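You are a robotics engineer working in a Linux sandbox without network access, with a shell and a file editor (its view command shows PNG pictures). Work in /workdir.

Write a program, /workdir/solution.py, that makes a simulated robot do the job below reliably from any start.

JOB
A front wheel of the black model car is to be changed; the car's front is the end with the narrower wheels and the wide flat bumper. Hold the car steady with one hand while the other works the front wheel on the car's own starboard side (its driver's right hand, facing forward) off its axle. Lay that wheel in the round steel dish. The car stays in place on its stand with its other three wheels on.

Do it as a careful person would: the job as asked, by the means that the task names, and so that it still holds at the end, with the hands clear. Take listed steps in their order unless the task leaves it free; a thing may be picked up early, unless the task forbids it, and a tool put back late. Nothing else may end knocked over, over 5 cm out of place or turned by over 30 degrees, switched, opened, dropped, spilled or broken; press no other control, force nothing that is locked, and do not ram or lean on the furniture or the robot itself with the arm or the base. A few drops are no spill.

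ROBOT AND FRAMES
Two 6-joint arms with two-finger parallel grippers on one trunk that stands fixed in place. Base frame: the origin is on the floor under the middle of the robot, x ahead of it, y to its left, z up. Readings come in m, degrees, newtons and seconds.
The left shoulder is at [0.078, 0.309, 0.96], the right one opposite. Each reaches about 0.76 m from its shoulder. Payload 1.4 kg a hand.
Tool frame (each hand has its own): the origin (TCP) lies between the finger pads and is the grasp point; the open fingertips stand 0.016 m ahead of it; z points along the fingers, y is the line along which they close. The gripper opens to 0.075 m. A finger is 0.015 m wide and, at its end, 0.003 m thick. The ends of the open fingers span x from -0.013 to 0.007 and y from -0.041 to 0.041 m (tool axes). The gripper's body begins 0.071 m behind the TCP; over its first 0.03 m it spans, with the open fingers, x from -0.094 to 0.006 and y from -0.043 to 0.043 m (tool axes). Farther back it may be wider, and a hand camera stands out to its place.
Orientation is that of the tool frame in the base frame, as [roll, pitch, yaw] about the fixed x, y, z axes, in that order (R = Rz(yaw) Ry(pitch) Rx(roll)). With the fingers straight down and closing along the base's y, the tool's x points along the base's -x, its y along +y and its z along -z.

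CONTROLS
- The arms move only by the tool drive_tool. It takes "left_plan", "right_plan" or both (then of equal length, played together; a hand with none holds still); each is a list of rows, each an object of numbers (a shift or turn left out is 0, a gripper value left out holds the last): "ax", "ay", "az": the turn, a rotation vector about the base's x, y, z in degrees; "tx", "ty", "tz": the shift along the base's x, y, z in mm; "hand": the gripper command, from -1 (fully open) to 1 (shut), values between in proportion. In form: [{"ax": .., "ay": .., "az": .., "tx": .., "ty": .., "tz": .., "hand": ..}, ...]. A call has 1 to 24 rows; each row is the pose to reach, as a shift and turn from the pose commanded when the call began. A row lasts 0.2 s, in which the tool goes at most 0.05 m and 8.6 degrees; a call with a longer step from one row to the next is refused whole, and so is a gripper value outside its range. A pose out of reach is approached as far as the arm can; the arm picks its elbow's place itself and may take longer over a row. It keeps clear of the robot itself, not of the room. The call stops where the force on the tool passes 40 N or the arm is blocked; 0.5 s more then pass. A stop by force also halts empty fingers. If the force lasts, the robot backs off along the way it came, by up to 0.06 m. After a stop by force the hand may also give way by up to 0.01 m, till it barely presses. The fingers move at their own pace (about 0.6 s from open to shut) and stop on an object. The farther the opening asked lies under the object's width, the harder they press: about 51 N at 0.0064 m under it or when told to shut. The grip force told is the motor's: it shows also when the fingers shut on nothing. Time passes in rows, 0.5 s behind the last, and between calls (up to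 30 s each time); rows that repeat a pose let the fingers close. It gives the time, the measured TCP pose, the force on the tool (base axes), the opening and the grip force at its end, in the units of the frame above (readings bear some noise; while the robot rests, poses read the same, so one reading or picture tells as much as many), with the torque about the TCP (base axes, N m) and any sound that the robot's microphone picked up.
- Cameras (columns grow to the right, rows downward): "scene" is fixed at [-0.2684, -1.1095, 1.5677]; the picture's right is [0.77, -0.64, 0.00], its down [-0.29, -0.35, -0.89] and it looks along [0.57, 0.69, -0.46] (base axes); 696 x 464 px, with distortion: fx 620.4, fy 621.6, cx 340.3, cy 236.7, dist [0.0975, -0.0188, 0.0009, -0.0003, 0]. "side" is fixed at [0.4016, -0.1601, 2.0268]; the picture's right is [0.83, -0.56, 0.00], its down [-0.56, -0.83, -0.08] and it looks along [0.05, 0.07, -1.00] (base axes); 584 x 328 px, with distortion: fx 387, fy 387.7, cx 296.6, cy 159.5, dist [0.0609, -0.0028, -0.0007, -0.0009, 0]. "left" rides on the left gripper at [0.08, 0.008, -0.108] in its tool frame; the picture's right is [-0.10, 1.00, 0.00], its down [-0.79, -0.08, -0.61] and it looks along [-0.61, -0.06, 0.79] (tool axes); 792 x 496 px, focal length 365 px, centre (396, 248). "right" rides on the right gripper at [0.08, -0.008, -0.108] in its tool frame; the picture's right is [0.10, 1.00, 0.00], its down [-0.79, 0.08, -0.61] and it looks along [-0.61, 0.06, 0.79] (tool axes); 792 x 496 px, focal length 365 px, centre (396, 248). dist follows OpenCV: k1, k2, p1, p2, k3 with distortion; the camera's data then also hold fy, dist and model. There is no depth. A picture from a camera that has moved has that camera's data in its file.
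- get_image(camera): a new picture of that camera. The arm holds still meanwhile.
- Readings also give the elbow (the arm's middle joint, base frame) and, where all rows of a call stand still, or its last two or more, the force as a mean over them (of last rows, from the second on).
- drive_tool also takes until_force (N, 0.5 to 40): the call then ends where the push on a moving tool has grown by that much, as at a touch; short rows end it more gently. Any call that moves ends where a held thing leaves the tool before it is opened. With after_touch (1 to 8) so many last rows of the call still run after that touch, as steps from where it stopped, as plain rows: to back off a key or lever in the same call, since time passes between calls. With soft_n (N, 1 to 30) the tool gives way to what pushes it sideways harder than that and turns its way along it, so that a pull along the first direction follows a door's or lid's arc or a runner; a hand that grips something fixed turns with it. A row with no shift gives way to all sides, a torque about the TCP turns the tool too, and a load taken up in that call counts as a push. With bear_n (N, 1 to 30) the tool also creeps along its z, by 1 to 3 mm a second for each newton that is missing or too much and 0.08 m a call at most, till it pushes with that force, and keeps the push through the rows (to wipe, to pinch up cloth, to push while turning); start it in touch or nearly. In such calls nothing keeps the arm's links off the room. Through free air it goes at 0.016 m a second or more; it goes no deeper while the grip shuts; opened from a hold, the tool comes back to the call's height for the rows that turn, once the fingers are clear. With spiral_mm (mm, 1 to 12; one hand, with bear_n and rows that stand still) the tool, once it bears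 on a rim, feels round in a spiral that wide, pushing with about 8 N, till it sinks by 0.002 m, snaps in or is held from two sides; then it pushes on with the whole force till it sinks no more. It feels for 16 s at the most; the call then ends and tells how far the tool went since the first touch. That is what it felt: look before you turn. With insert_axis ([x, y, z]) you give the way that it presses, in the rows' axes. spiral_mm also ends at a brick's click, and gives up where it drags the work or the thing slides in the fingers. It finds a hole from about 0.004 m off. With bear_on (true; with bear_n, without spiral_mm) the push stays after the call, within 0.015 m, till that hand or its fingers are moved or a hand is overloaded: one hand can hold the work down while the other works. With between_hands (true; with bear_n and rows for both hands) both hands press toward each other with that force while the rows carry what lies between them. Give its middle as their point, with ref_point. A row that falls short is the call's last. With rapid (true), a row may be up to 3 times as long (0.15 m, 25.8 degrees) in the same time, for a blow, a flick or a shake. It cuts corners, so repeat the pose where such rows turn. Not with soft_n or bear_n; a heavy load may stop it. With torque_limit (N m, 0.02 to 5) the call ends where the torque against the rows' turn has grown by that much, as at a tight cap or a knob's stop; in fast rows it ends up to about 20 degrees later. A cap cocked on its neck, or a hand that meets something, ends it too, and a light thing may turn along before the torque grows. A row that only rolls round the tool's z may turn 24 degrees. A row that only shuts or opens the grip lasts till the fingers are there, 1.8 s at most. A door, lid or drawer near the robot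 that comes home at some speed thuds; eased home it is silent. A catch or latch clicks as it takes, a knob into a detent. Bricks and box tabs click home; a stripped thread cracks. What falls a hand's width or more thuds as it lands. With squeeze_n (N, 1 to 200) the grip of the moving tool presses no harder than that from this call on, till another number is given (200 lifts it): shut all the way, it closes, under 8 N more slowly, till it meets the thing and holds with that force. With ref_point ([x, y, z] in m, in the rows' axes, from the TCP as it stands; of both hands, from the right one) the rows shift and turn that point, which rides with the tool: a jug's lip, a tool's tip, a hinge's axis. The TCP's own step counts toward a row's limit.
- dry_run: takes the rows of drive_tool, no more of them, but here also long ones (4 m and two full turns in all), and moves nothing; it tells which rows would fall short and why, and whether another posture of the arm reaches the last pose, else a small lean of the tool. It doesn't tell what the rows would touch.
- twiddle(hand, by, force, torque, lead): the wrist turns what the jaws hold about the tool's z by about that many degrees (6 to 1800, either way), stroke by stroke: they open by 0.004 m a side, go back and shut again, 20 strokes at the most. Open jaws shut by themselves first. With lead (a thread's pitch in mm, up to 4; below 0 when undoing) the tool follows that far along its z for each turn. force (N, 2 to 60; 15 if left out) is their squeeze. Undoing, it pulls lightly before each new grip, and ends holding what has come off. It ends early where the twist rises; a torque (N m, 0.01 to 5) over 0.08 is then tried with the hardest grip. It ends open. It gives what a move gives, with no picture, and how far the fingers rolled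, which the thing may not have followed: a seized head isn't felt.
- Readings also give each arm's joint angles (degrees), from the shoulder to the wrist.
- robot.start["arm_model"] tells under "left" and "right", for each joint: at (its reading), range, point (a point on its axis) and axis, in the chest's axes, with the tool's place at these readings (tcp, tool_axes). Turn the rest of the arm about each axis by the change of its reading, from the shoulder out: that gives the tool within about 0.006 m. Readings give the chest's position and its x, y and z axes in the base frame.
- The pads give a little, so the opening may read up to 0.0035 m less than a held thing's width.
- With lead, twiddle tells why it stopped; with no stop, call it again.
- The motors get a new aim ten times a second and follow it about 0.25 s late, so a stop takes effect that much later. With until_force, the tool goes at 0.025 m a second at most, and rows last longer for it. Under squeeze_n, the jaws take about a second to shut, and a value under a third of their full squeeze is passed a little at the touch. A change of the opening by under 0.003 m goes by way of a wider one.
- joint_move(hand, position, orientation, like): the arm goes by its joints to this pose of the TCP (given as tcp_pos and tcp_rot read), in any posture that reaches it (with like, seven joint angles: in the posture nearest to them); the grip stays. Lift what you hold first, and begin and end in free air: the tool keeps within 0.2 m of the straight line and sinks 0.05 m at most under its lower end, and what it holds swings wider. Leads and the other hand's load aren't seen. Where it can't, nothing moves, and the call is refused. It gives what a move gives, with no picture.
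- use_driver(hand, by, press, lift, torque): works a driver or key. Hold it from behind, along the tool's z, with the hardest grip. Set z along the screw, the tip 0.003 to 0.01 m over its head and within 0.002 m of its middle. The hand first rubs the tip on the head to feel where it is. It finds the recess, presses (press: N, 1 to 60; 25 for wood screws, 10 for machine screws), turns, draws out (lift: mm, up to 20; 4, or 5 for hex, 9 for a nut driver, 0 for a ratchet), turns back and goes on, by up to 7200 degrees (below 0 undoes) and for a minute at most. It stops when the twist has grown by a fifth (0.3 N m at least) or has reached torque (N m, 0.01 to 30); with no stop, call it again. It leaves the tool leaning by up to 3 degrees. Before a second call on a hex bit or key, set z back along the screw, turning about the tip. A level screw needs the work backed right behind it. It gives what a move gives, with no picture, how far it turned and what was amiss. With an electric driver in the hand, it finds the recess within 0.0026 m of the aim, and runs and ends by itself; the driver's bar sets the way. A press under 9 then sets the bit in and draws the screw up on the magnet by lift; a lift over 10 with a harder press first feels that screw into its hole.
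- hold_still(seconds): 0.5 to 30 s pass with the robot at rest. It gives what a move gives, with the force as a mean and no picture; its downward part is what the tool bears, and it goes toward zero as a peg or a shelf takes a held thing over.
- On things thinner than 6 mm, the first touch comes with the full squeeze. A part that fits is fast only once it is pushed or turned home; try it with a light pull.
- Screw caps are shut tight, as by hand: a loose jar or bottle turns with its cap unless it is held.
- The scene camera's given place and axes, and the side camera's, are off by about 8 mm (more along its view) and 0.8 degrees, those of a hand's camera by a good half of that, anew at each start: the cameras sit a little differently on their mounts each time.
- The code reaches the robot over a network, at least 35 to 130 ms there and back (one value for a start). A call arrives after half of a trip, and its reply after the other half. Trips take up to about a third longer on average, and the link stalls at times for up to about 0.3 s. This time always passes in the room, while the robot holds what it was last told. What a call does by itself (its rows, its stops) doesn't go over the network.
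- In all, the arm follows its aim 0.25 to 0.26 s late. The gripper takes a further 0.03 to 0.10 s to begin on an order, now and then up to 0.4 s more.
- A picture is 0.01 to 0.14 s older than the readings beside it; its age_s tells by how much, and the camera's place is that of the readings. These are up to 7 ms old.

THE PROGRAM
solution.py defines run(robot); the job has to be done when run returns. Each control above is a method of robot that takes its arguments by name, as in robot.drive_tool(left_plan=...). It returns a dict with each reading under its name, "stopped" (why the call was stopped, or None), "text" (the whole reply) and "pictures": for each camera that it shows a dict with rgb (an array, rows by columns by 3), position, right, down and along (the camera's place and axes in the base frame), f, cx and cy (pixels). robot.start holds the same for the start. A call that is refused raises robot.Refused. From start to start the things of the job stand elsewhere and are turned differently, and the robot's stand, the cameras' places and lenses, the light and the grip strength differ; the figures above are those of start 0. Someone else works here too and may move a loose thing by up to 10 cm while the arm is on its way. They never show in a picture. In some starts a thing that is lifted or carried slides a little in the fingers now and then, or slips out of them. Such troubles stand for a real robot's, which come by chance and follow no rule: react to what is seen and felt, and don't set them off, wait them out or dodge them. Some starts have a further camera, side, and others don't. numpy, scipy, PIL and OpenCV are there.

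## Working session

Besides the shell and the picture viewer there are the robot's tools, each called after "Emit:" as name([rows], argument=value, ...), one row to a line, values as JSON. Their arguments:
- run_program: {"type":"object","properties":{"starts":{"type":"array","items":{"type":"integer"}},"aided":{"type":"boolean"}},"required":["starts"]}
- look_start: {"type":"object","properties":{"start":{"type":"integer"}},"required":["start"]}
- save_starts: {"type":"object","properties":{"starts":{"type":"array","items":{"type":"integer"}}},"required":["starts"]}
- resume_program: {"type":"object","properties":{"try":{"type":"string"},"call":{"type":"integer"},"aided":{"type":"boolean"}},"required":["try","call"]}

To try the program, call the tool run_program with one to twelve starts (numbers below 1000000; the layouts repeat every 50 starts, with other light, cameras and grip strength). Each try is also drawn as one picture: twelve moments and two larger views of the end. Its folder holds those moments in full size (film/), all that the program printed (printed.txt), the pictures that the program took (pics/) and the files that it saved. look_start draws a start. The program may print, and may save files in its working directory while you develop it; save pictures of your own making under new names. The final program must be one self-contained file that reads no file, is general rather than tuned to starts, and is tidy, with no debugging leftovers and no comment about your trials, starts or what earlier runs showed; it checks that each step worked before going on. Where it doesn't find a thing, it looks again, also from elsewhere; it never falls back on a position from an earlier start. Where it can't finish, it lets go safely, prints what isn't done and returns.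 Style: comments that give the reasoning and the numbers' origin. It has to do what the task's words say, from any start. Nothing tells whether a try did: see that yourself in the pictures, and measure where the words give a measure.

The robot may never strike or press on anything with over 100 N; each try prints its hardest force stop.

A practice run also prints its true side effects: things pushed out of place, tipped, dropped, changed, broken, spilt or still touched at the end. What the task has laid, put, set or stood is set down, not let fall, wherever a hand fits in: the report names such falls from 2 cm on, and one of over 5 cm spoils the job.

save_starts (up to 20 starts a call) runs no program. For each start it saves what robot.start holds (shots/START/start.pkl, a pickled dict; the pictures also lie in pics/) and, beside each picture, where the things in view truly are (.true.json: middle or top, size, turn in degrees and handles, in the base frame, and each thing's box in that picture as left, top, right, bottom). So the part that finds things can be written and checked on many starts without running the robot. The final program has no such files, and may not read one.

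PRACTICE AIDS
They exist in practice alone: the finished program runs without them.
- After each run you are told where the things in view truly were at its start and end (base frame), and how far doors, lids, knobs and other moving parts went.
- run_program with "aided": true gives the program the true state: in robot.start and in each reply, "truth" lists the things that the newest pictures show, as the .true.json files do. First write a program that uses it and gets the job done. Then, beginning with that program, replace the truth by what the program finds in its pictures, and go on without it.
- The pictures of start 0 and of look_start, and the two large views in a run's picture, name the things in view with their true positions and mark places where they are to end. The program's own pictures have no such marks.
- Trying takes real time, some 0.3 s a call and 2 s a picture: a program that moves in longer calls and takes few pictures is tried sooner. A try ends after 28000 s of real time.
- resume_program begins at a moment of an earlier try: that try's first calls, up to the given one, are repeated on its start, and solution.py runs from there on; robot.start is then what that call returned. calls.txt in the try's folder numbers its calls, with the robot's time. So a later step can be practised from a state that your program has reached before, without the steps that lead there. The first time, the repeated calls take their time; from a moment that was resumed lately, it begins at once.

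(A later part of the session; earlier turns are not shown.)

Emit:
run_program(starts=[3], aided=true)

```text
start 3: the program ran to its end; ended at 49 s after 56 calls; force stops 0; side effects: car is still touched; wheel front right is still touched; picture: runs/010_start3/film.png
truly, at the start (base frame, m): model car middle [0.584, 0.069, 0.936], turned -90.0 degrees; right front axle middle [0.472, -0.047, 0.896], turned to -0.0 degrees (shut 0.0, open 360.0); steel parts dish middle [0.603, -0.398, 0.871], turned -8.0 degrees; front wheel middle [0.478, -0.047, 0.896], turned -86.0 degrees; pliers middle [0.496, -0.177, 0.857], turned -153.0 degrees; body clip middle [0.531, -0.096, 0.914], turned -65.0 degrees; pliers handle middle [0.489, -0.208, 0.858], turned to 0.0 degrees (shut 0.0, open 32.0); right body post middle [0.535, -0.095, 0.909], turned to -0.0 degrees (shut -90.0, open 90.0); right front battery strap middle [0.499, 0.04, 0.895], turned -90.0 degrees; right battery plug middle [0.494, 0.06, 0.907], turned 3.0 degrees; car power switch middle [0.54, 0.037, 0.915], slid to 0.0 (shut 0.0, open 0.004); pack A connector middle [0.493, 0.084, 0.907], turned to -0.0 degrees (shut 0.0, open 40.0); rear wheel middle [0.462, 0.244, 0.901], turned -86.0 degrees; battery pack middle [0.488, 0.098, 0.9], turned -87.0 degrees; body clip middle [0.624, -0.087, 0.914], turned -144.0 degrees; left body post middle [0.626, -0.091, 0.909], turned to -0.0 degrees (shut -90.0, open 90.0)
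truly, at the end (base frame, m): model car middle [0.561, 0.051, 0.936], turned -97.0 degrees; right front axle middle [0.435, -0.052, 0.896], turned to -1.5 degrees (shut 0.0, open 360.0); steel parts dish middle [0.603, -0.398, 0.871], turned -8.0 degrees; front wheel middle [0.417, -0.054, 0.889], turned -85.0 degrees; right steering knuckle middle [0.447, -0.052, 0.896], turned to 7.0 degrees (shut -14.0, open 14.0); left steering knuckle middle [0.639, -0.064, 0.896], turned to 7.0 degrees (shut -14.0, open 14.0); car power switch middle [0.513, 0.024, 0.915], slid to 0.0 (shut 0.0, open 0.004); front wheel middle [0.644, -0.063, 0.896], turned 93.0 degrees; left body post middle [0.583, -0.113, 0.909], turned to 0.0 degrees (shut -90.0, open 90.0); red battery lead middle [0.64, 0.022, 0.908]; body clip middle [0.488, -0.107, 0.914], turned -72.0 degrees; left front battery strap middle [0.637, 0.027, 0.895], turned -97.0 degrees; black battery lead middle [0.647, 0.021, 0.908]; right body post middle [0.492, -0.106, 0.909], turned to -0.0 degrees (shut -90.0, open 90.0); red battery lead middle [0.467, 0.022, 0.907]; black battery lead middle [0.473, 0.021, 0.909]
truly, parts that move: right front axle turns from 0 (shut) to 360 (open) degrees: -0 at the start, -2 to -0 on the way, -1.5 at the end; pliers handle turns from 0 (shut) to 32 (open) degrees: 0 at the start, 0 to 0 on the way, 0 at the end; right body post turns from -90 (shut) to 90 (open) degrees: -0 at the start, -0 to -0 on the way, -0 at the end; car power switch slides from 0 (shut) to 4 (open) mm: 0 at the start, 0 to 0 on the way, 0 at the end; pack A connector turns from 0 (shut) to 40 (open) degrees: -0 at the start, -0 to -0 on the way, -0 at the end; left body post turns from -90 (shut)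 to 90 (open) degrees: -0 at the start, -0 to -0 on the way, 0 at the end; pinion gear turns from 0 (shut) to 360 (open) degrees: -0 at the start, -0 to -0 on the way, -0 at the end; spur gear turns from 0 (shut) to 360 (open) degrees: 0 at the start, 0 to 0 on the way, 0 at the end
 [0.67, -0.042, 0.896], 94.0, 90)] L [0.5844, -0.0231, 0.9267] [-1.8, 0.5, 7.2]
pull right t 38.6 pos [ 0.451  -0.0388  0.9146] err [7.3 7.2 3.8] [ 1.7 -1.1  0.6] F [8.7, 5.2, -0.2] T [0.09, 0.12, 0.04] w 0.0688 56.8 None []
[('model car', [0.575, 0.064, 0.936], -94.0, 0), ('front wheel', [0.46, -0.045, 0.896], -85.0, 90), ('front wheel', [0.663, -0.046, 0.896], 95.0, 90)] L [0.5844, -0.0232, 0.9266] [-2.5, 0.9, 7.2]
pull right t 40.3 pos [ 0.4442 -0.0381  0.9144] err [6.5 8.3 3.6] [ 1.8 -1.   0.9] F [7.9, 5.5, 0.6] T [0.14, -0.18, 0.06] w 0.0688 56.2 None []
[('model car', [0.571, 0.062, 0.936], -96.0, 0), ('front wheel', [0.453, -0.044, 0.896], -85.0, 90), ('front wheel', [0.656, -0.051, 0.896], 95.0, 90)] L [0.5844, -0.0228, 0.9244] [-1.1, 0.6, 7.4]
pull right t 42.0 pos [ 0.442  -0.0388  0.9146] err [10.3  8.   3.8] [ 2.1 -1.1  0.5] F [12.7, 8.1, 0.3] T [0.02, 0.16, 0.09] w 0.0688 56.9 None []
[('model car', [0.57, 0.06, 0.936], -96.0, 0), ('front wheel', [0.452, -0.045, 0.896], -85.0, 90), ('front wheel', [0.654, -0.052, 0.896], 95.0, 90)] L [0.5837, -0.0239, 0.9245] [-2.2, 0.2, 7.9]
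pull right t 43.7 pos [ 0.4384 -0.041   0.9148] err [12.6  6.2  4. ] [ 2.  -1.2 -0.1] F [13.1, 7.2, 0.1] T [0.07, 0.17, 0.08] w 0.0688 57.0 None []
[('model car', [0.567, 0.057, 0.936], -96.0, 0), ('front wheel', [0.448, -0.047, 0.896], -86.0, 90), ('front wheel', [0.651, -0.056, 0.896], 94.0, 90)] L [0.5807, -0.0263, 0.9242] [-2.8, 0.4, 8.0]
pull right t 45.4 pos [ 0.4334 -0.0441  0.9146] err [13.6  3.4  3.8] [ 1.9 -1.3 -0.7] F [14.1, 5.6, 0.3] T [0.11, 0.08, 0.08] w 0.0688 56.9 None []
[('model car', [0.563, 0.053, 0.936], -97.0, 0), ('front wheel', [0.443, -0.051, 0.896], -86.0, 90), ('front wheel', [0.646, -0.061, 0.896], 94.0, 90)] L [0.5765, -0.0303, 0.9243] [-4.0, -0.5, 9.2]
!! heard pop
pull right t 47.1 pos [ 0.4148 -0.048   0.908 ] err [ 1.  -0.1 -2.8] [ 0.2  0.4 -0. ] F [2.4, 0.6, 0.7] T [0.07, -0.06, -0.01] w 0.0688 57.4 None []
[('model car', [0.561, 0.051, 0.936], -97.0, 0), ('front wheel', [0.424, -0.054, 0.89], -86.0, 88), ('front wheel', [0.644, -0.064, 0.896], 93.0, 90)] L [0.575, -0.0316, 0.9243] [-3.3, 1.2, 8.4]
pull right t 48.8 pos [ 0.4087 -0.048   0.9067] err [ 0.9  0.3 -4.1] [-0.1  0.6  0.2] F [3.2, 1.6, 0.0] T [0.07, -0.03, 0.05] w 0.0688 57.0 None []
[('model car', [0.561, 0.051, 0.936], -97.0, 0), ('front wheel', [0.417, -0.054, 0.889], -85.0, 88), ('front wheel', [0.644, -0.063, 0.896], 93.0, 90)] L [0.5751, -0.0316, 0.9244] [-0.8, -1.3, 9.0]
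```

```bash
cd /workdir; grep -v '^settle ' runs/010_start3/printed.txt | cut -c1-170 | head -36
```

```text
 left t 3.0 pos [0.3665 0.1516 1.0796] err [-3.5  1.6 -0.4] [-0.2  0.5 -0.3] F [-4.6, 4.6, -5.6] T [-0.06, 0.02, -0.07] w 0.075 0.0 None []
 right t 5.8 pos [ 0.3596 -0.0538  0.8995] err [1.4 0.7 3.5] [ 0.7 -0.2 -0. ] F [-0.9, -0.5, 4.3] T [-0.03, 0.08, 0.02] w 0.075 0.0 None []
 left t 8.2 pos [0.5095 0.0281 1.007 ] err [-1.7  5.3  1.5] [0.2 0.2 0.8] F [0.3, -0.5, -0.4] T [0.04, 0.08, 0.11] w 0.0 38.0 None []
 left t 9.8 pos [ 0.5518 -0.001   0.9518] err [-3.3  3.2  2.5] [0.3 0.1 0.6] F [-5.8, 4.0, -1.3] T [0.01, 0.05, 0.06] w 0.0 38.6 None []
press left t 11.1 pos [ 0.5552 -0.0035  0.9469] err [0.1 0.7 7.6] [-0.2 -0.6  0.5] F [-0.2, -0.7, 1.6] T [-0.01, 0.02, 0.08] w 0.0 38.7 None []
press left t 12.3 pos [ 0.5551 -0.0031  0.9369] err [0.  1.1 7.6] [-0.2 -0.6  0.5] F [-0.3, -0.1, 2.8] T [0.04, 0.02, 0.06] w 0.0 38.4 None []
press left t 13.5 pos [ 0.5563 -0.0041  0.9303] err [ 1.2  0.1 11. ] [-0.4 -0.9  0.5] F [1.4, -1.9, 3.2] T [0.03, 0.08, 0.05] w 0.0 38.6 None []
[('model car', [0.584, 0.069, 0.936], -90.0, 0), ('front wheel', [0.478, -0.047, 0.896], -86.0, 90)] L [0.5563, -0.0041, 0.9303] [1.4, -1.9, 3.2]
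press left t 14.8 pos [ 0.5597 -0.0065  0.9297] err [ 4.6 -2.3 20.4] [-1.1 -2.1  0.5] F [1.1, -0.9, 4.2] T [0.01, 0.08, 0.06] w 0.0 38.4 None []
press left t 16.0 pos [ 0.5626 -0.0079  0.9293] err [ 7.5 -3.7 30. ] [-1.8 -3.1  0.4] F [0.7, -1.3, 6.4] T [0.07, 0.15, 0.06] w 0.0 39.0 None []
press left t 17.2 pos [ 0.5669 -0.0109  0.9286] err [11.8 -6.7 39.3] [-2.8 -4.8  0.4] F [2.4, -3.4, 8.7] T [0.0, 0.12, 0.01] w 0.0 38.5 None []
[('model car', [0.585, 0.069, 0.936], -90.0, 0), ('front wheel', [0.479, -0.048, 0.896], -86.0, 90)] L [0.5669, -0.0109, 0.9286] [2.4, -3.4, 8.7]
press left t 18.5 pos [ 0.5748 -0.0168  0.9279] err [ 19.7 -12.6  48.6] [-4.3 -7.1  0.4] F [0.6, -0.1, 6.6] T [0.01, 0.05, 0.04] w 0.0 38.2 None []
press left t 19.7 pos [ 0.5798 -0.0191  0.9272] err [ 24.7 -14.9  57.9] [-5.2 -8.7  0.3] F [-0.1, -1.5, 7.7] T [-0.04, 0.03, 0.05] w 0.0 38.4 None []
press left t 20.9 pos [ 0.584  -0.0219  0.9263] err [ 28.9 -17.7  67. ] [ -6.1 -10.2   0.2] F [-4.8, 3.2, 8.2] T [-0.01, 0.06, 0.04] w 0.0 38.7 None []
[('model car', [0.585, 0.069, 0.936], -90.0, 0), ('front wheel', [0.681, -0.035, 0.896], 94.0, 90)] L [0.584, -0.0219, 0.9263] [-4.8, 3.2, 8.2]
settled [-0.8  0.1 -0.2]
FACE 0.1 [-0.2368  5.2539 20.9622] 0.5428073406219482
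settled [0.  0.6 0.1]
FACE 0.03 [ 1.0476  4.3536 18.5096] 0.5194723606109619
settled [-0.6 -0.   0.6]
FACE 0.005 [ 0.9816  4.0638 17.3954] 0.4109914302825928
settled [0.  0.2 0.7]
FACE -0.01 [ 0.8401  4.0757 16.7501] 0.31066739559173584
grip right t 30.1 pos [ 0.4715 -0.0436  0.9137] err [-2.2  0.5  2.9] [ 0.4 -0.4 -0.2] F [-4.2, -2.4, 0.8] T [0.07, 0.0, 0.0] w 0.0688 56.3 None []
pull right t 31.9 pos [ 0.4705 -0.0421  0.914 ] err [2.8 2.4 3.2] [ 0.4 -0.6 -0.1] F [3.6, 2.1, 0.2] T [-0.14, 0.32, 0.02] w 0.0688 56.5 None []
[('model car', [0.585, 0.069, 0.936], -90.0, 0), ('front wheel', [0.479, -0.048, 0.896], -86.0, 90), ('front wheel', [0.681, -0.034, 0.896], 94.0, 90)] L [0.5841, -0.0228
pull right t 33.6 pos [ 0.4695 -0.0412  0.9146] err [7.8 3.7 3.8] [ 1.3 -1.  -0.4] F [8.9, 4.6, -0.4] T [-0.04, 0.25, 0.05] w 0.0688 56.5 None []
[('model car', [0.585, 0.069, 0.936], -90.0, 0), ('front wheel', [0.479, -0.048, 0.896], -86.0, 90), ('front wheel', [0.681, -0.035, 0.896], 94.0, 90)] L [0.5842, -0.0229
pull right t 35.3 pos [ 0.4649 -0.0407  0.9146] err [9.2 4.6 3.8] [ 1.6 -1.1 -0.2] F [8.6, 4.2, 0.1] T [0.1, 0.07, -0.02] w 0.0688 56.3 None []
[('model car', [0.582, 0.068, 0.936], -91.0, 0), ('front wheel', [0.474, -0.047, 0.896], -86.0, 90), ('front wheel', [0.677, -0.038, 0.896], 94.0, 90)] L [0.5843, -0.023,
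pull right t 37.0 pos [ 0.4582 -0.04    0.9144] err [8.5 5.6 3.6] [ 1.7 -1.   0.2] F [9.1, 4.6, -0.2] T [0.09, 0.1, 0.0] w 0.0688 56.8 None []
[('model car', [0.579, 0.066, 0.936], -93.0, 0), ('front wheel', [0.467, -0.046, 0.896], -86.0, 90), ('front wheel', [0.67, -0.042, 0.896], 94.0, 90)] L [0.5844, -0.0231,
pull right t 38.6 pos [ 0.451  -0.0388  0.9146] err [7.3 7.2 3.8] [ 1.7 -1.1  0.6] F [8.7, 5.2, -0.2] T [0.09, 0.12, 0.04] w 0.0688 56.8 None []
[('model car', [0.575, 0.064, 0.936], -94.0, 0), ('front wheel', [0.46, -0.045, 0.896], -85.0, 90), ('front wheel', [0.663, -0.046, 0.896], 95.0, 90)] L [0.5844, -0.0232,
pull right t 40.3 pos [ 0.4442 -0.0381  0.9144] err [6.5 8.3 3.6] [ 1.8 -1.   0.9] F [7.9, 5.5, 0.6] T [0.14, -0.18, 0.06] w 0.0688 56.2 None []
```

```bash
cd /workdir; ls; ls dev runs; cat dev/base.py dev/vis0.py dev/ik0.py; echo ------; cat dev/common.py dev/kin.py
```

```text
dev
pics
runs
shots
solution.py
start0
dev:
base.py
common.py
crop.py
ik0.py
kin.py
mont.py
sfm.py
stiff.py
vis0.py

runs:
004_start20
005_start25
006_start3
007_start3
008_start3
009_start25
009_start41
010_start3
import pickle
import numpy as np
from scipy.spatial.transform import Rotation as Rot

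DOWN = np.diag([-1.0, 1.0, -1.0])
def ori(pitch, yaw=0.0, roll=0.0):
    return (Rot.from_euler('z', yaw, degrees=True) * Rot.from_euler('y', -pitch, degrees=True)).as_matrix() @ DOWN @ Rot.from_euler('z', roll, degrees=True).as_matrix()

class Rig:
    def __init__(s, robot):
        s.robot = robot; s.last = robot.start; s.log = []
        s.cmd = {h: s.pose(h) for h in ('left', 'right')}
        s.T = {}
        s.note(robot.start, 'start')
    def note(s, r, tag):
        if 'left_tcp_pos' in r: s.last = r
        tr = r.get('truth')
        if tr:
            for t in (tr['things'] if isinstance(tr, dict) else tr): s.T[t['name']] = t
        s.log.append((tag, r))
    def pose(s, h):
        return np.array(s.last[h + '_tcp_pos']), Rot.from_euler('xyz', s.last[h + '_tcp_rot'], degrees=True).as_matrix()
    def rows(s, h, p, R, n):
        p0, R0 = s.cmd[h]
        rv = Rot.from_matrix(R @ R0.T).as_rotvec(degrees=True); d = (p - p0) * 1000
        return [dict(zip(('tx', 'ty', 'tz', 'ax', 'ay', 'az'), map(float, np.r_[d, rv] * (i + 1) / n))) for i in range(n)]
    def move(s, h, p, R=None, step=0.03, hand=None, hold=0, tag='', **kw):
        p = np.array(p, float); p0, R0 = s.cmd[h]
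        R = R0 if R is None else R
        ang = np.degrees(Rot.from_matrix(R @ R0.T).magnitude())
        n = int(min(24 - hold, max(1, np.ceil(np.linalg.norm(p - p0) / step), np.ceil(ang / 6))))
        rows = s.rows(h, p, R, n); rows += [dict(rows[-1]) for _ in range(hold)]
        if hand is not None:
            for r in rows: r['hand'] = hand
        r = s.robot.drive_tool(**{h + '_plan': rows}, **kw)
        s.cmd[h] = (p, R); s.note(r, tag); [print("!!", k, r[k]) for k in r if "reach" in k or "sound" in k or "heard" in k]
        q, Q = s.pose(h)
        print(tag, h, 't', r['t'], 'pos', q, 'err', np.round((q - p) * 1000, 1), np.round(Rot.from_matrix(Q @ R.T).as_rotvec(degrees=True), 1), 'F', r[h + '_contact_force'], 'T', r[h + '_torque'], 'w', r[h + '_width'], r[h+'_gripper_force'], r['stopped'], list(r.get('pictures', {})))
        return r
    def look(s, cam, tag=''):
        r = s.robot.get_image(camera=cam); s.note(r, 'look ' + tag); return r['pictures'][cam]
    def save(s):
        pickle.dump(s.log, open('log.pkl', 'wb'))
import cv2
from scipy.optimize import minimize
from scipy import ndimage as ndi

class View:
    def __init__(s, pic, mount=np.zeros(3)):
        s.rgb = np.asarray(pic['rgb'])
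        U, _, Vt = np.linalg.svd(np.array([pic['right'], pic['down'], pic['along']], float).T)
        s.R = U @ Vt
        s.pos = np.array(pic['position'], float) + s.R @ mount
        s.f = np.array([pic['f'], pic.get('fy', pic['f'])]); s.c = np.array([pic['cx'], pic['cy']])
        s.log = np.log(cv2.GaussianBlur(s.rgb.astype(np.float32).mean(2), (0, 0), 0.8) + 6)
    def project(s, P):
        q = (P - s.pos) @ s.R
        return q[..., :2] / np.maximum(q[..., 2:], 1e-3) * s.f + s.c
    def ray(s, uv):
        uv = (np.asarray(uv, float) - s.c) / s.f
        return np.concatenate([uv, np.ones_like(uv[..., :1])], -1) @ s.R.T
    def sample(s, img, P):
        uv = s.project(P)
        return ndi.map_coordinates(img, [uv[..., 1], uv[..., 0]], order=1, mode='nearest')

def ring(axis, n):
    a = np.cross(axis, [0, 0, 1.0]) if abs(axis[2]) < 0.9 else np.cross(axis, [1.0, 0, 0])
    a /= np.linalg.norm(a); b = np.cross(axis, a)
    t = np.arange(n) * 2 * np.pi / n
    return np.cos(t)[:, None] * a + np.sin(t)[:, None] * b

def face_score(v, C, axis, r, d, n=48):
    u = ring(axis, n); C = C[..., None, :]
    out = v.sample(v.log, C + u * (r + d)); inn = v.sample(v.log, C + u * (r - d)); wall = v.sample(v.log, C + u * (r - 0.005))
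    return np.tanh((out - inn) / 0.5).mean(-1) - wall.std(-1)

def fit_face(v, guess, axis, r=0.0345, span=0.024):
    g = np.arange(-span, span + 1e-6, 0.002)
    G = guess + np.stack(np.meshgrid(g, g, g[::2]), -1).reshape(-1, 3) @ v.R.T
    c = G[np.argmax(face_score(v, G, axis, r, 0.0025))]
    for d in (0.0015, 0.0007):
        res = minimize(lambda x: -face_score(v, x, axis, r, d, 120), c, method='Nelder-Mead', options=dict(initial_simplex=c + np.vstack([np.zeros(3), np.eye(3) * d]), xatol=2e-5, fatol=1e-4))
        c = res.x
    return c, -res.fun

def tips(pic):
    g = cv2.GaussianBlur(np.asarray(pic['rgb']).astype(np.float32).mean(2), (0, 0), 0.7)
    bg = np.median(g[170:270, 350:450])
    lab, _ = ndi.label(g[140:300] < 0.62 * bg)
    out = []
    for lo, hi in ((200, 396), (396, 600)):
        l = lab[-1, lo:hi]; k = np.bincount(l[l > 0]).argmax()
        vv, uu = np.nonzero(lab == k)
        top = vv <= vv.min() + 3
        out.append((uu[top].mean(), vv.min() + 140))
    return np.array(out)

def mount_from(pic, uv, p, R):
    v = View(pic)
    P = p + np.array([[0.003, -0.0385, 0.016], [0.003, 0.0385, 0.016]]) @ R.T
    d = v.ray(uv); d /= np.linalg.norm(d, axis=1)[:, None]
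    A = np.vstack([np.eye(3) - np.outer(x, x) for x in d]); b = np.concatenate([(np.eye(3) - np.outer(x, x)) @ q for x, q in zip(d, P)])
    pos = np.linalg.lstsq(A, b, rcond=None)[0]
    return v.R.T @ (pos - v.pos), np.linalg.norm(A @ pos - b)
from scipy.optimize import least_squares
class Chain:
    def __init__(s, start, side):
        m = start['arm_model'][side]
        s.live = [i for i, a in enumerate(m['axis']) if np.any(a)]
        ch = np.array(start['chest position'])
        s.axis = [np.array(m['axis'][i]) / np.linalg.norm(m['axis'][i]) for i in s.live]
        s.point = [np.array(m['point'][i]) + ch for i in s.live]
        s.at = np.array(m['at'])[s.live]; s.range = np.array(m['range'], float)[s.live]
        s.tcp = np.array(m['tcp']) + ch; s.R = Rot.from_matrix(np.array(m['tool_axes']).T).as_matrix()
    def fk(s, q):
        R, t = np.eye(3), np.zeros(3)
        for a, p, d in zip(s.axis, s.point, np.radians(q - s.at)):
            Ri = Rot.from_rotvec(a * d).as_matrix(); t = t + R @ (p - Ri @ p); R = R @ Ri
        return R @ s.tcp + t, R @ s.R
    def ik(s, p, R):
        def f(q):
            a, A = s.fk(q); return np.r_[(a - p) * 1000, Rot.from_matrix(A @ R.T).as_rotvec(degrees=True) * 3]
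        r = least_squares(f, np.array([0, 40, 80, 30, 90, 0.]), bounds=s.range.T)
        return r.x, np.linalg.norm(r.fun)
    def azimuth(s, p):
        d = p - s.point[0]; return np.degrees(np.arctan2(d[1], d[0]))

def settle(g, h, p, R, tol=0.0012, n=3, hand=None):
    for i in range(n):
        q, Q = g.pose(h)
        e = p - q
        if np.linalg.norm(e) < tol: break
        g.move(h, g.cmd[h][0] + e * (1 if i == 0 else 0.6), R, step=0.012, tag='settle', hand=hand)
    print('settled', np.round((g.pose(h)[0] - p) * 1000, 1))
def state(g):
    g.look('side')
    print([(t['name'],t['centre'], t.get('yaw'), t.get('tilt')) for t in g.log[-1][1]['truth'] if t['name'] in ('model car', 'front wheel')], 'L', g.last['left_tcp_pos'], g.last['left_contact_force'])
------
import pickle, json, glob, numpy as np
def load(s):
    st=pickle.load(open(f'/workdir/shots/{s}/start.pkl','rb'))
    T={}
    for f in sorted(glob.glob(f'/workdir/shots/{s}/pics/*.true.json')):
        for t in json.load(open(f))['things']:
            T.setdefault(t['name'],t)
    return st,T
import numpy as np
from scipy.spatial.transform import Rotation as Rot
from scipy.optimize import least_squares
from common import load
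M=load(0)[0]['arm_model']
CH=np.array([0,0,0.96])
def fk(side,q,M=M,pts=False):
    m=M[side]; R=np.eye(3); t=np.zeros(3); P=[]
    for i in range(7):
        a=np.array(m['axis'][i]); p=np.array(m['point'][i])
        P.append(R@p+t+CH)
        if not a.any(): continue
        Ri=Rot.from_rotvec(a/np.linalg.norm(a)*np.radians(q[i]-m['at'][i])).as_matrix()
        t=t+R@(p-Ri@p); R=R@Ri
    pos=R@np.array(m['tcp'])+t+CH; Rt=R@np.array(m['tool_axes']).T
    return (pos,Rt,np.array(P)) if pts else (pos,Rt)
IDX=[0,1,3,4,5,6]
def ik(side,pos,R,q0=None):
    m=M[side]; q=np.array(m['at'] if q0 is None else q0,float); rg=np.array(m['range'])[IDX]
    def f(x):
        q[IDX]=x; p,Rr=fk(side,q)
        return np.r_[(p-pos)*1000,np.degrees(Rot.from_matrix(Rr@R.T).as_rotvec())*3]
    r=least_squares(f,q[IDX].copy(),bounds=(rg[:,0],rg[:,1]))
    e=f(r.x)
    return q.copy(),np.linalg.norm(e[:3]),np.linalg.norm(e[3:])/3
DOWN=np.diag([-1.,1,-1])
def ori(pitch,yaw=0,roll=0):
    # pitch: fingers lean from straight down toward +x
    return Rot.from_euler('z',yaw,degrees=True).as_matrix()@Rot.from_euler('y',-pitch,degrees=True).as_matrix()@DOWN@Rot.from_euler('z',roll,degrees=True).as_matrix()
if __name__=='__main__':
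    np.set_printoptions(precision=1,suppress=True)
    for w in [(0.428,-0.097),(0.428,0.003),(0.528,-0.097),(0.528,0.003)]:
        for pitch in [0,30,45,60,75,90]:
            for back in [0,0.06]:
                q,e,r=ik('right',np.array([w[0]-back,w[1],0.896]),ori(pitch,3.5))
                print(w,pitch,back,q,round(e,1),round(r,1))
    for d in [(0.474,-0.369),(0.697,-0.356),(0.679,-0.482),(0.49,-0.535)]:
        for pitch in [-45,-30,-15,0]:
            q,e,r=ik('right',np.array([d[0],d[1],0.875]),ori(pitch,-10))
            print('dish',d,pitch,q,round(e,1),round(r,1))
```

```bash
cd /workdir; wc -l solution.py; sed -n '/^def run/,$p' solution.py; cat shots/3/pics/000_scene.true.json | head -c 3000; ls shots/3 shots/3/pics
```

```text
168 solution.py
def run(robot):
    np.set_printoptions(precision=4, suppress=True)
    g = Rig(robot)
    w = np.array(g.T['front wheel']['centre'])
    RC = Rot.from_euler('z', 3.6, degrees=True).as_matrix(); a = RC[:, 0]
    m=np.array([-0.0011,0.0016,0.009])
    g.move('left', [0.37, 0.15, 1.08], ori(28, -15))
    R = Rot.from_rotvec(a*25,degrees=True).as_matrix() @ ori(62, 3.6)
    g.move('right', w - a * 0.12, R)
    ch = Chain(robot.start, 'left')
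    spot = w + RC @ [0.088, 0.032, 0.016]
    RL = ori(40, ch.azimuth(spot), 35)
    tcp = spot - RL[:, 2] * 0.016
    g.move('left', tcp - RL[:, 2] * 0.08 + [0, 0, 0.02], RL, hand=1)
    g.move('left', tcp + [0, 0, 0.025], RL, hand=1, hold=2); g.look('left')
    for i in range(9):
        g.move('left', g.cmd['left'][0] - [0,0,0.01], step=0.004, tag='press')
        if i%3==2: state(g)
    g.look('left')
    face = w - a * 0.0175
    for back in (0.10, 0.03, 0.005, -0.010):
        settle(g, 'right', face - a * back + [0, 0, 0.000], R, n=4)
        v = View(g.look('right'), m)
        face, sc = fit_face(v, face, a, span=0.024 if back > 0.05 else 0.008)
        print('FACE', back, (face - (w - a * 0.0175)) * 1000, sc)
    g.move('right', g.cmd['right'][0], hand=1, hold=3, tag='grip'); g.look('right'); g.look('scene')
    for i in range(11):
        g.move('right', g.cmd['right'][0] - a * 0.006, step=0.003, hold=2, tag='pull'); state(g)
    g.look('right'); g.look('scene'); g.look('left')
    g.save()
{"time_s": 0.0, "things": [{"name": "model car", "centre": [0.584, 0.069, 0.936], "size": [0.428, 0.252, 0.122], "yaw": -90.0, "tilt": 0, "foot_top_z": [0.875, 0.997], "box": [201, 197, 411, 308]}, {"name": "right front axle", "centre": [0.472, -0.047, 0.896], "moves": "turns", "axis": [-1.0, -0.06, 0.0], "pivot": [0.472, -0.048, 0.896], "now": -0.0, "shut_open": [0.0, 360.0]}, {"name": "steel parts dish", "centre": [0.603, -0.398, 0.871], "size": [0.15, 0.146, 0.042], "yaw": -8.0, "tilt": 0, "foot_top_z": [0.85, 0.892], "box": [441, 312, 571, 381]}, {"name": "front wheel", "centre": [0.478, -0.047, 0.896], "size": [0.069, 0.069, 0.035], "yaw": -86.0, "tilt": 90, "foot_top_z": [0.862, 0.931], "box": [247, 256, 291, 304]}, {"name": "pliers", "centre": [0.496, -0.177, 0.857],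 "size": [0.164, 0.037, 0.015], "yaw": -153.0, "tilt": 0, "foot_top_z": [0.85, 0.865], "box": [288, 307, 358, 347]}, {"name": "body clip", "centre": [0.531, -0.096, 0.914], "size": [0.007, 0.002, 0.025], "yaw": -65.0, "tilt": 90, "foot_top_z": [0.913, 0.915]}, {"name": "pliers handle", "centre": [0.489, -0.208, 0.858], "moves": "turns", "axis": [0.0, 0.0, 1.0], "pivot": [0.538, -0.166, 0.857], "now": 0.0, "shut_open": [0.0, 32.0], "box": [314, 307, 356, 352]}, {"name": "right body post", "centre": [0.535, -0.095, 0.909], "moves": "turns", "axis": [0.0, 0.0, 1.0], "pivot": [0.535, -0.095, 0.914], "now": -0.0, "shut_open": [-90.0, 90.0], "box": [315, 265, 319, 278]}, {"name": "right front battery strap", "centre": [0.499, 0.04, 0.895], "size": [0.021, 0.059, 0.035], "yaw": -90.0, "tilt": 0, "foot_top_z": [0.878, 0.912], "box": [235, 255, 260, 281]}, {"name": "right battery plug", "centre": [0.494, 0.06, 0.907], "size": [0.014, 0.006, 0.02], "yaw": 3.0, "tilt": 90, "foot_top_z": [0.904, 0.911]}, {"name": "car power switch", "centre": [0.54, 0.037, 0.915], "handles": [[0.539, 0.037, 0.915]], "moves": "slides", "axis": [0.06, -1.0, 0.0], "now": 0.0, "shut_open": [0.0, 0.004]}, {"name": "pack A connector", "centre": [0.493, 0.084, 0.907], "moves": "turns", "axis": [-1.0, -0.06, 0.0], "pivot": [0.491, 0.111, 0.907], "now": -0.0, "shut_open": [0.0, 40.0], "box": [227, 251, 245, 260]}, {"name": "rear wheel", "centre": [0.462, 0.244, 0.901], "size": [0.072, 0.072, 0.06], "yaw": -86.0, "tilt": 90, "foot_top_z": [0.865, 0.937], "box": [159, 224, 206, 266]}, {"name": "battery pack", "centre": [0.488, 0.098, 0.9], "size": [0.163, 0.06, 0.045], "yaw": -87.0, "tilt": 0, "foot_top_z": [0.878, 0.923], "box": [208, 242, 250, 270]}, {"name": "body clip", "centre": [0.624, -0.087, 0.914], "size":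 [0.007, 0.002, 0.025], "yaw": -144.0, "tilt": 90, "foot_top_z": [0.913, 0.915]}, {"name": "left body post", "centre": [0.626, -0.091, 0.909], "moves": "turns", "axis": [0.0, 0.0, 1.0], "pivot": [0.626, -0.091, 0.914], "now": -0.0, "shut_open": [-90.0, 90.0], "box": [359, 257, 363, 270]}]}shots/3:
pics
start.pkl

shots/3/pics:
000_left.json
000_left.png
000_left.true.json
000_right.json
000_right.png
000_right.true.json
000_scene.json
000_scene.png
000_scene.true.json
000_side.json
000_side.png
000_side.true.json
```

View /workdir/runs/010_start3/film.png

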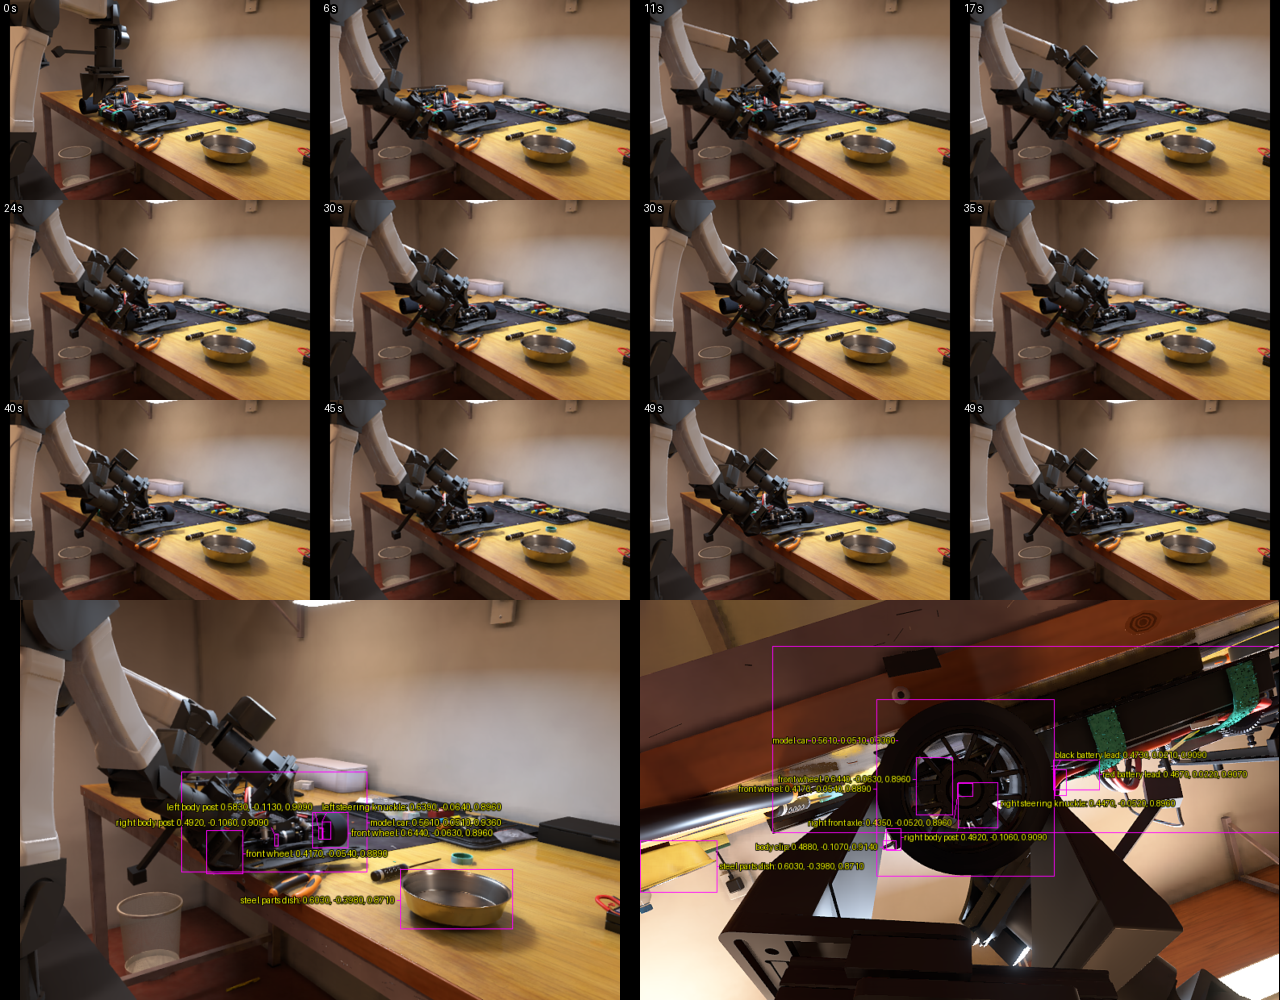

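```bash
cd /workdir; ls runs/010_start3/pics runs/004_start20/pics runs/005_start25/pics runs/006_start3/pics | head -120; cat dev/mont.py dev/crop.py
```

```text
runs/004_start20/pics:
000_left.json
000_left.png
000_right.json
000_right.png
000_scene.json
000_scene.png
000_side.json
000_side.png
002_right.json
002_right.png
004_right.json
004_right.png
006_right.json
006_right.png
009_right.json
009_right.png
011_right.json
011_right.png
013_right.json
013_right.png
014_scene.json
014_scene.png
015_side.json
015_side.png
017_left.json
017_left.png
019_left.json
019_left.png
021_left.json
021_left.png
024_left.json
024_left.png
027_left.json
027_left.png
029_left.json
029_left.png
030_scene.json
030_scene.png
031_side.json
031_side.png

runs/005_start25/pics:
000_left.json
000_left.png
000_right.json
000_right.png
000_scene.json
000_scene.png
000_side.json
000_side.png
003_left.json
003_left.png
006_left.json
006_left.png
008_left.json
008_left.png
010_left.json
010_left.png
013_left.json
013_left.png
015_left.json
015_left.png
017_left.json
017_left.png
020_left.json
020_left.png
022_left.json
022_left.png
024_left.json
024_left.png
030_right.json
030_right.png
032_right.json
032_right.png
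034_right.json
034_right.png
037_right.json
037_right.png
039_right.json
039_right.png

runs/006_start3/pics:
000_left.json
000_left.png
000_right.json
000_right.png
000_scene.json
000_scene.png
000_side.json
000_side.png
002_right.json
002_right.png
009_right.json
009_right.png
015_right.json
015_right.png
021_right.json
021_right.png
026_right.json
026_right.png
032_right.json
032_right.png
037_right.json
037_right.png
040_right.json
040_right.png
041_scene.json
041_scene.png
043_side.json
043_side.png
045_side.json
045_side.png
047_side.json
047_side.png
050_side.json
050_side.png
052_side.json
052_side.png
054_side.json
import sys,cv2,numpy as np
out=sys.argv[1]; cols=int(sys.argv[2]); sc=float(sys.argv[3]); fs=sys.argv[4:]
ims=[cv2.imread(f) for f in fs]
h=max(i.shape[0] for i in ims); w=max(i.shape[1] for i in ims)
T=[]
for f,i in zip(fs,ims):
    t=np.zeros((h,w,3),np.uint8); t[:i.shape[0],:i.shape[1]]=i
    t=cv2.resize(t,None,fx=sc,fy=sc,interpolation=cv2.INTER_AREA)
    p=f.split('/'); cv2.putText(t,(p[-3] if len(p)>2 else '')+' '+p[-1],(4,14),0,0.45,(0,255,255),1); T.append(t)
while len(T)%cols: T.append(np.zeros_like(T[0]))
cv2.imwrite(out,np.vstack([np.hstack(T[k:k+cols]) for k in range(0,len(T),cols)]))
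import cv2,numpy as np
def crop(f,x0,y0,x1,y1,s=3,g=0.7):
    a=(cv2.imread(f) if isinstance(f,str) else f)[y0:y1,x0:x1]; a=(255*(cv2.resize(a,None,fx=s,fy=s,interpolation=cv2.INTER_CUBIC)/255.)**g).astype(np.uint8)
    for x in range((x0//50+1)*50,x1,50): cv2.line(a,((x-x0)*s,0),((x-x0)*s,8),(0,255,255)); cv2.putText(a,str(x),((x-x0)*s,20),0,0.45,(0,255,255))
    for y in range((y0//50+1)*50,y1,50): cv2.line(a,(0,(y-y0)*s),(8,(y-y0)*s),(0,255,255)); cv2.putText(a,str(y),(10,(y-y0)*s),0,0.45,(0,255,255))
    return a
```

```bash
cd /workdir; python dev/mont.py pics/m1.png 3 0.66 runs/005_start25/pics/0{03,06,08,10,13,15,17,20,22}_left.png; python dev/mont.py pics/m2.png 2 1 runs/010_start3/pics/*_left.png; ls runs/010_start3/pics/*left.png
```

```text
runs/010_start3/pics/000_left.png
runs/010_start3/pics/006_left.png
runs/010_start3/pics/021_left.png
runs/010_start3/pics/064_left.png
```

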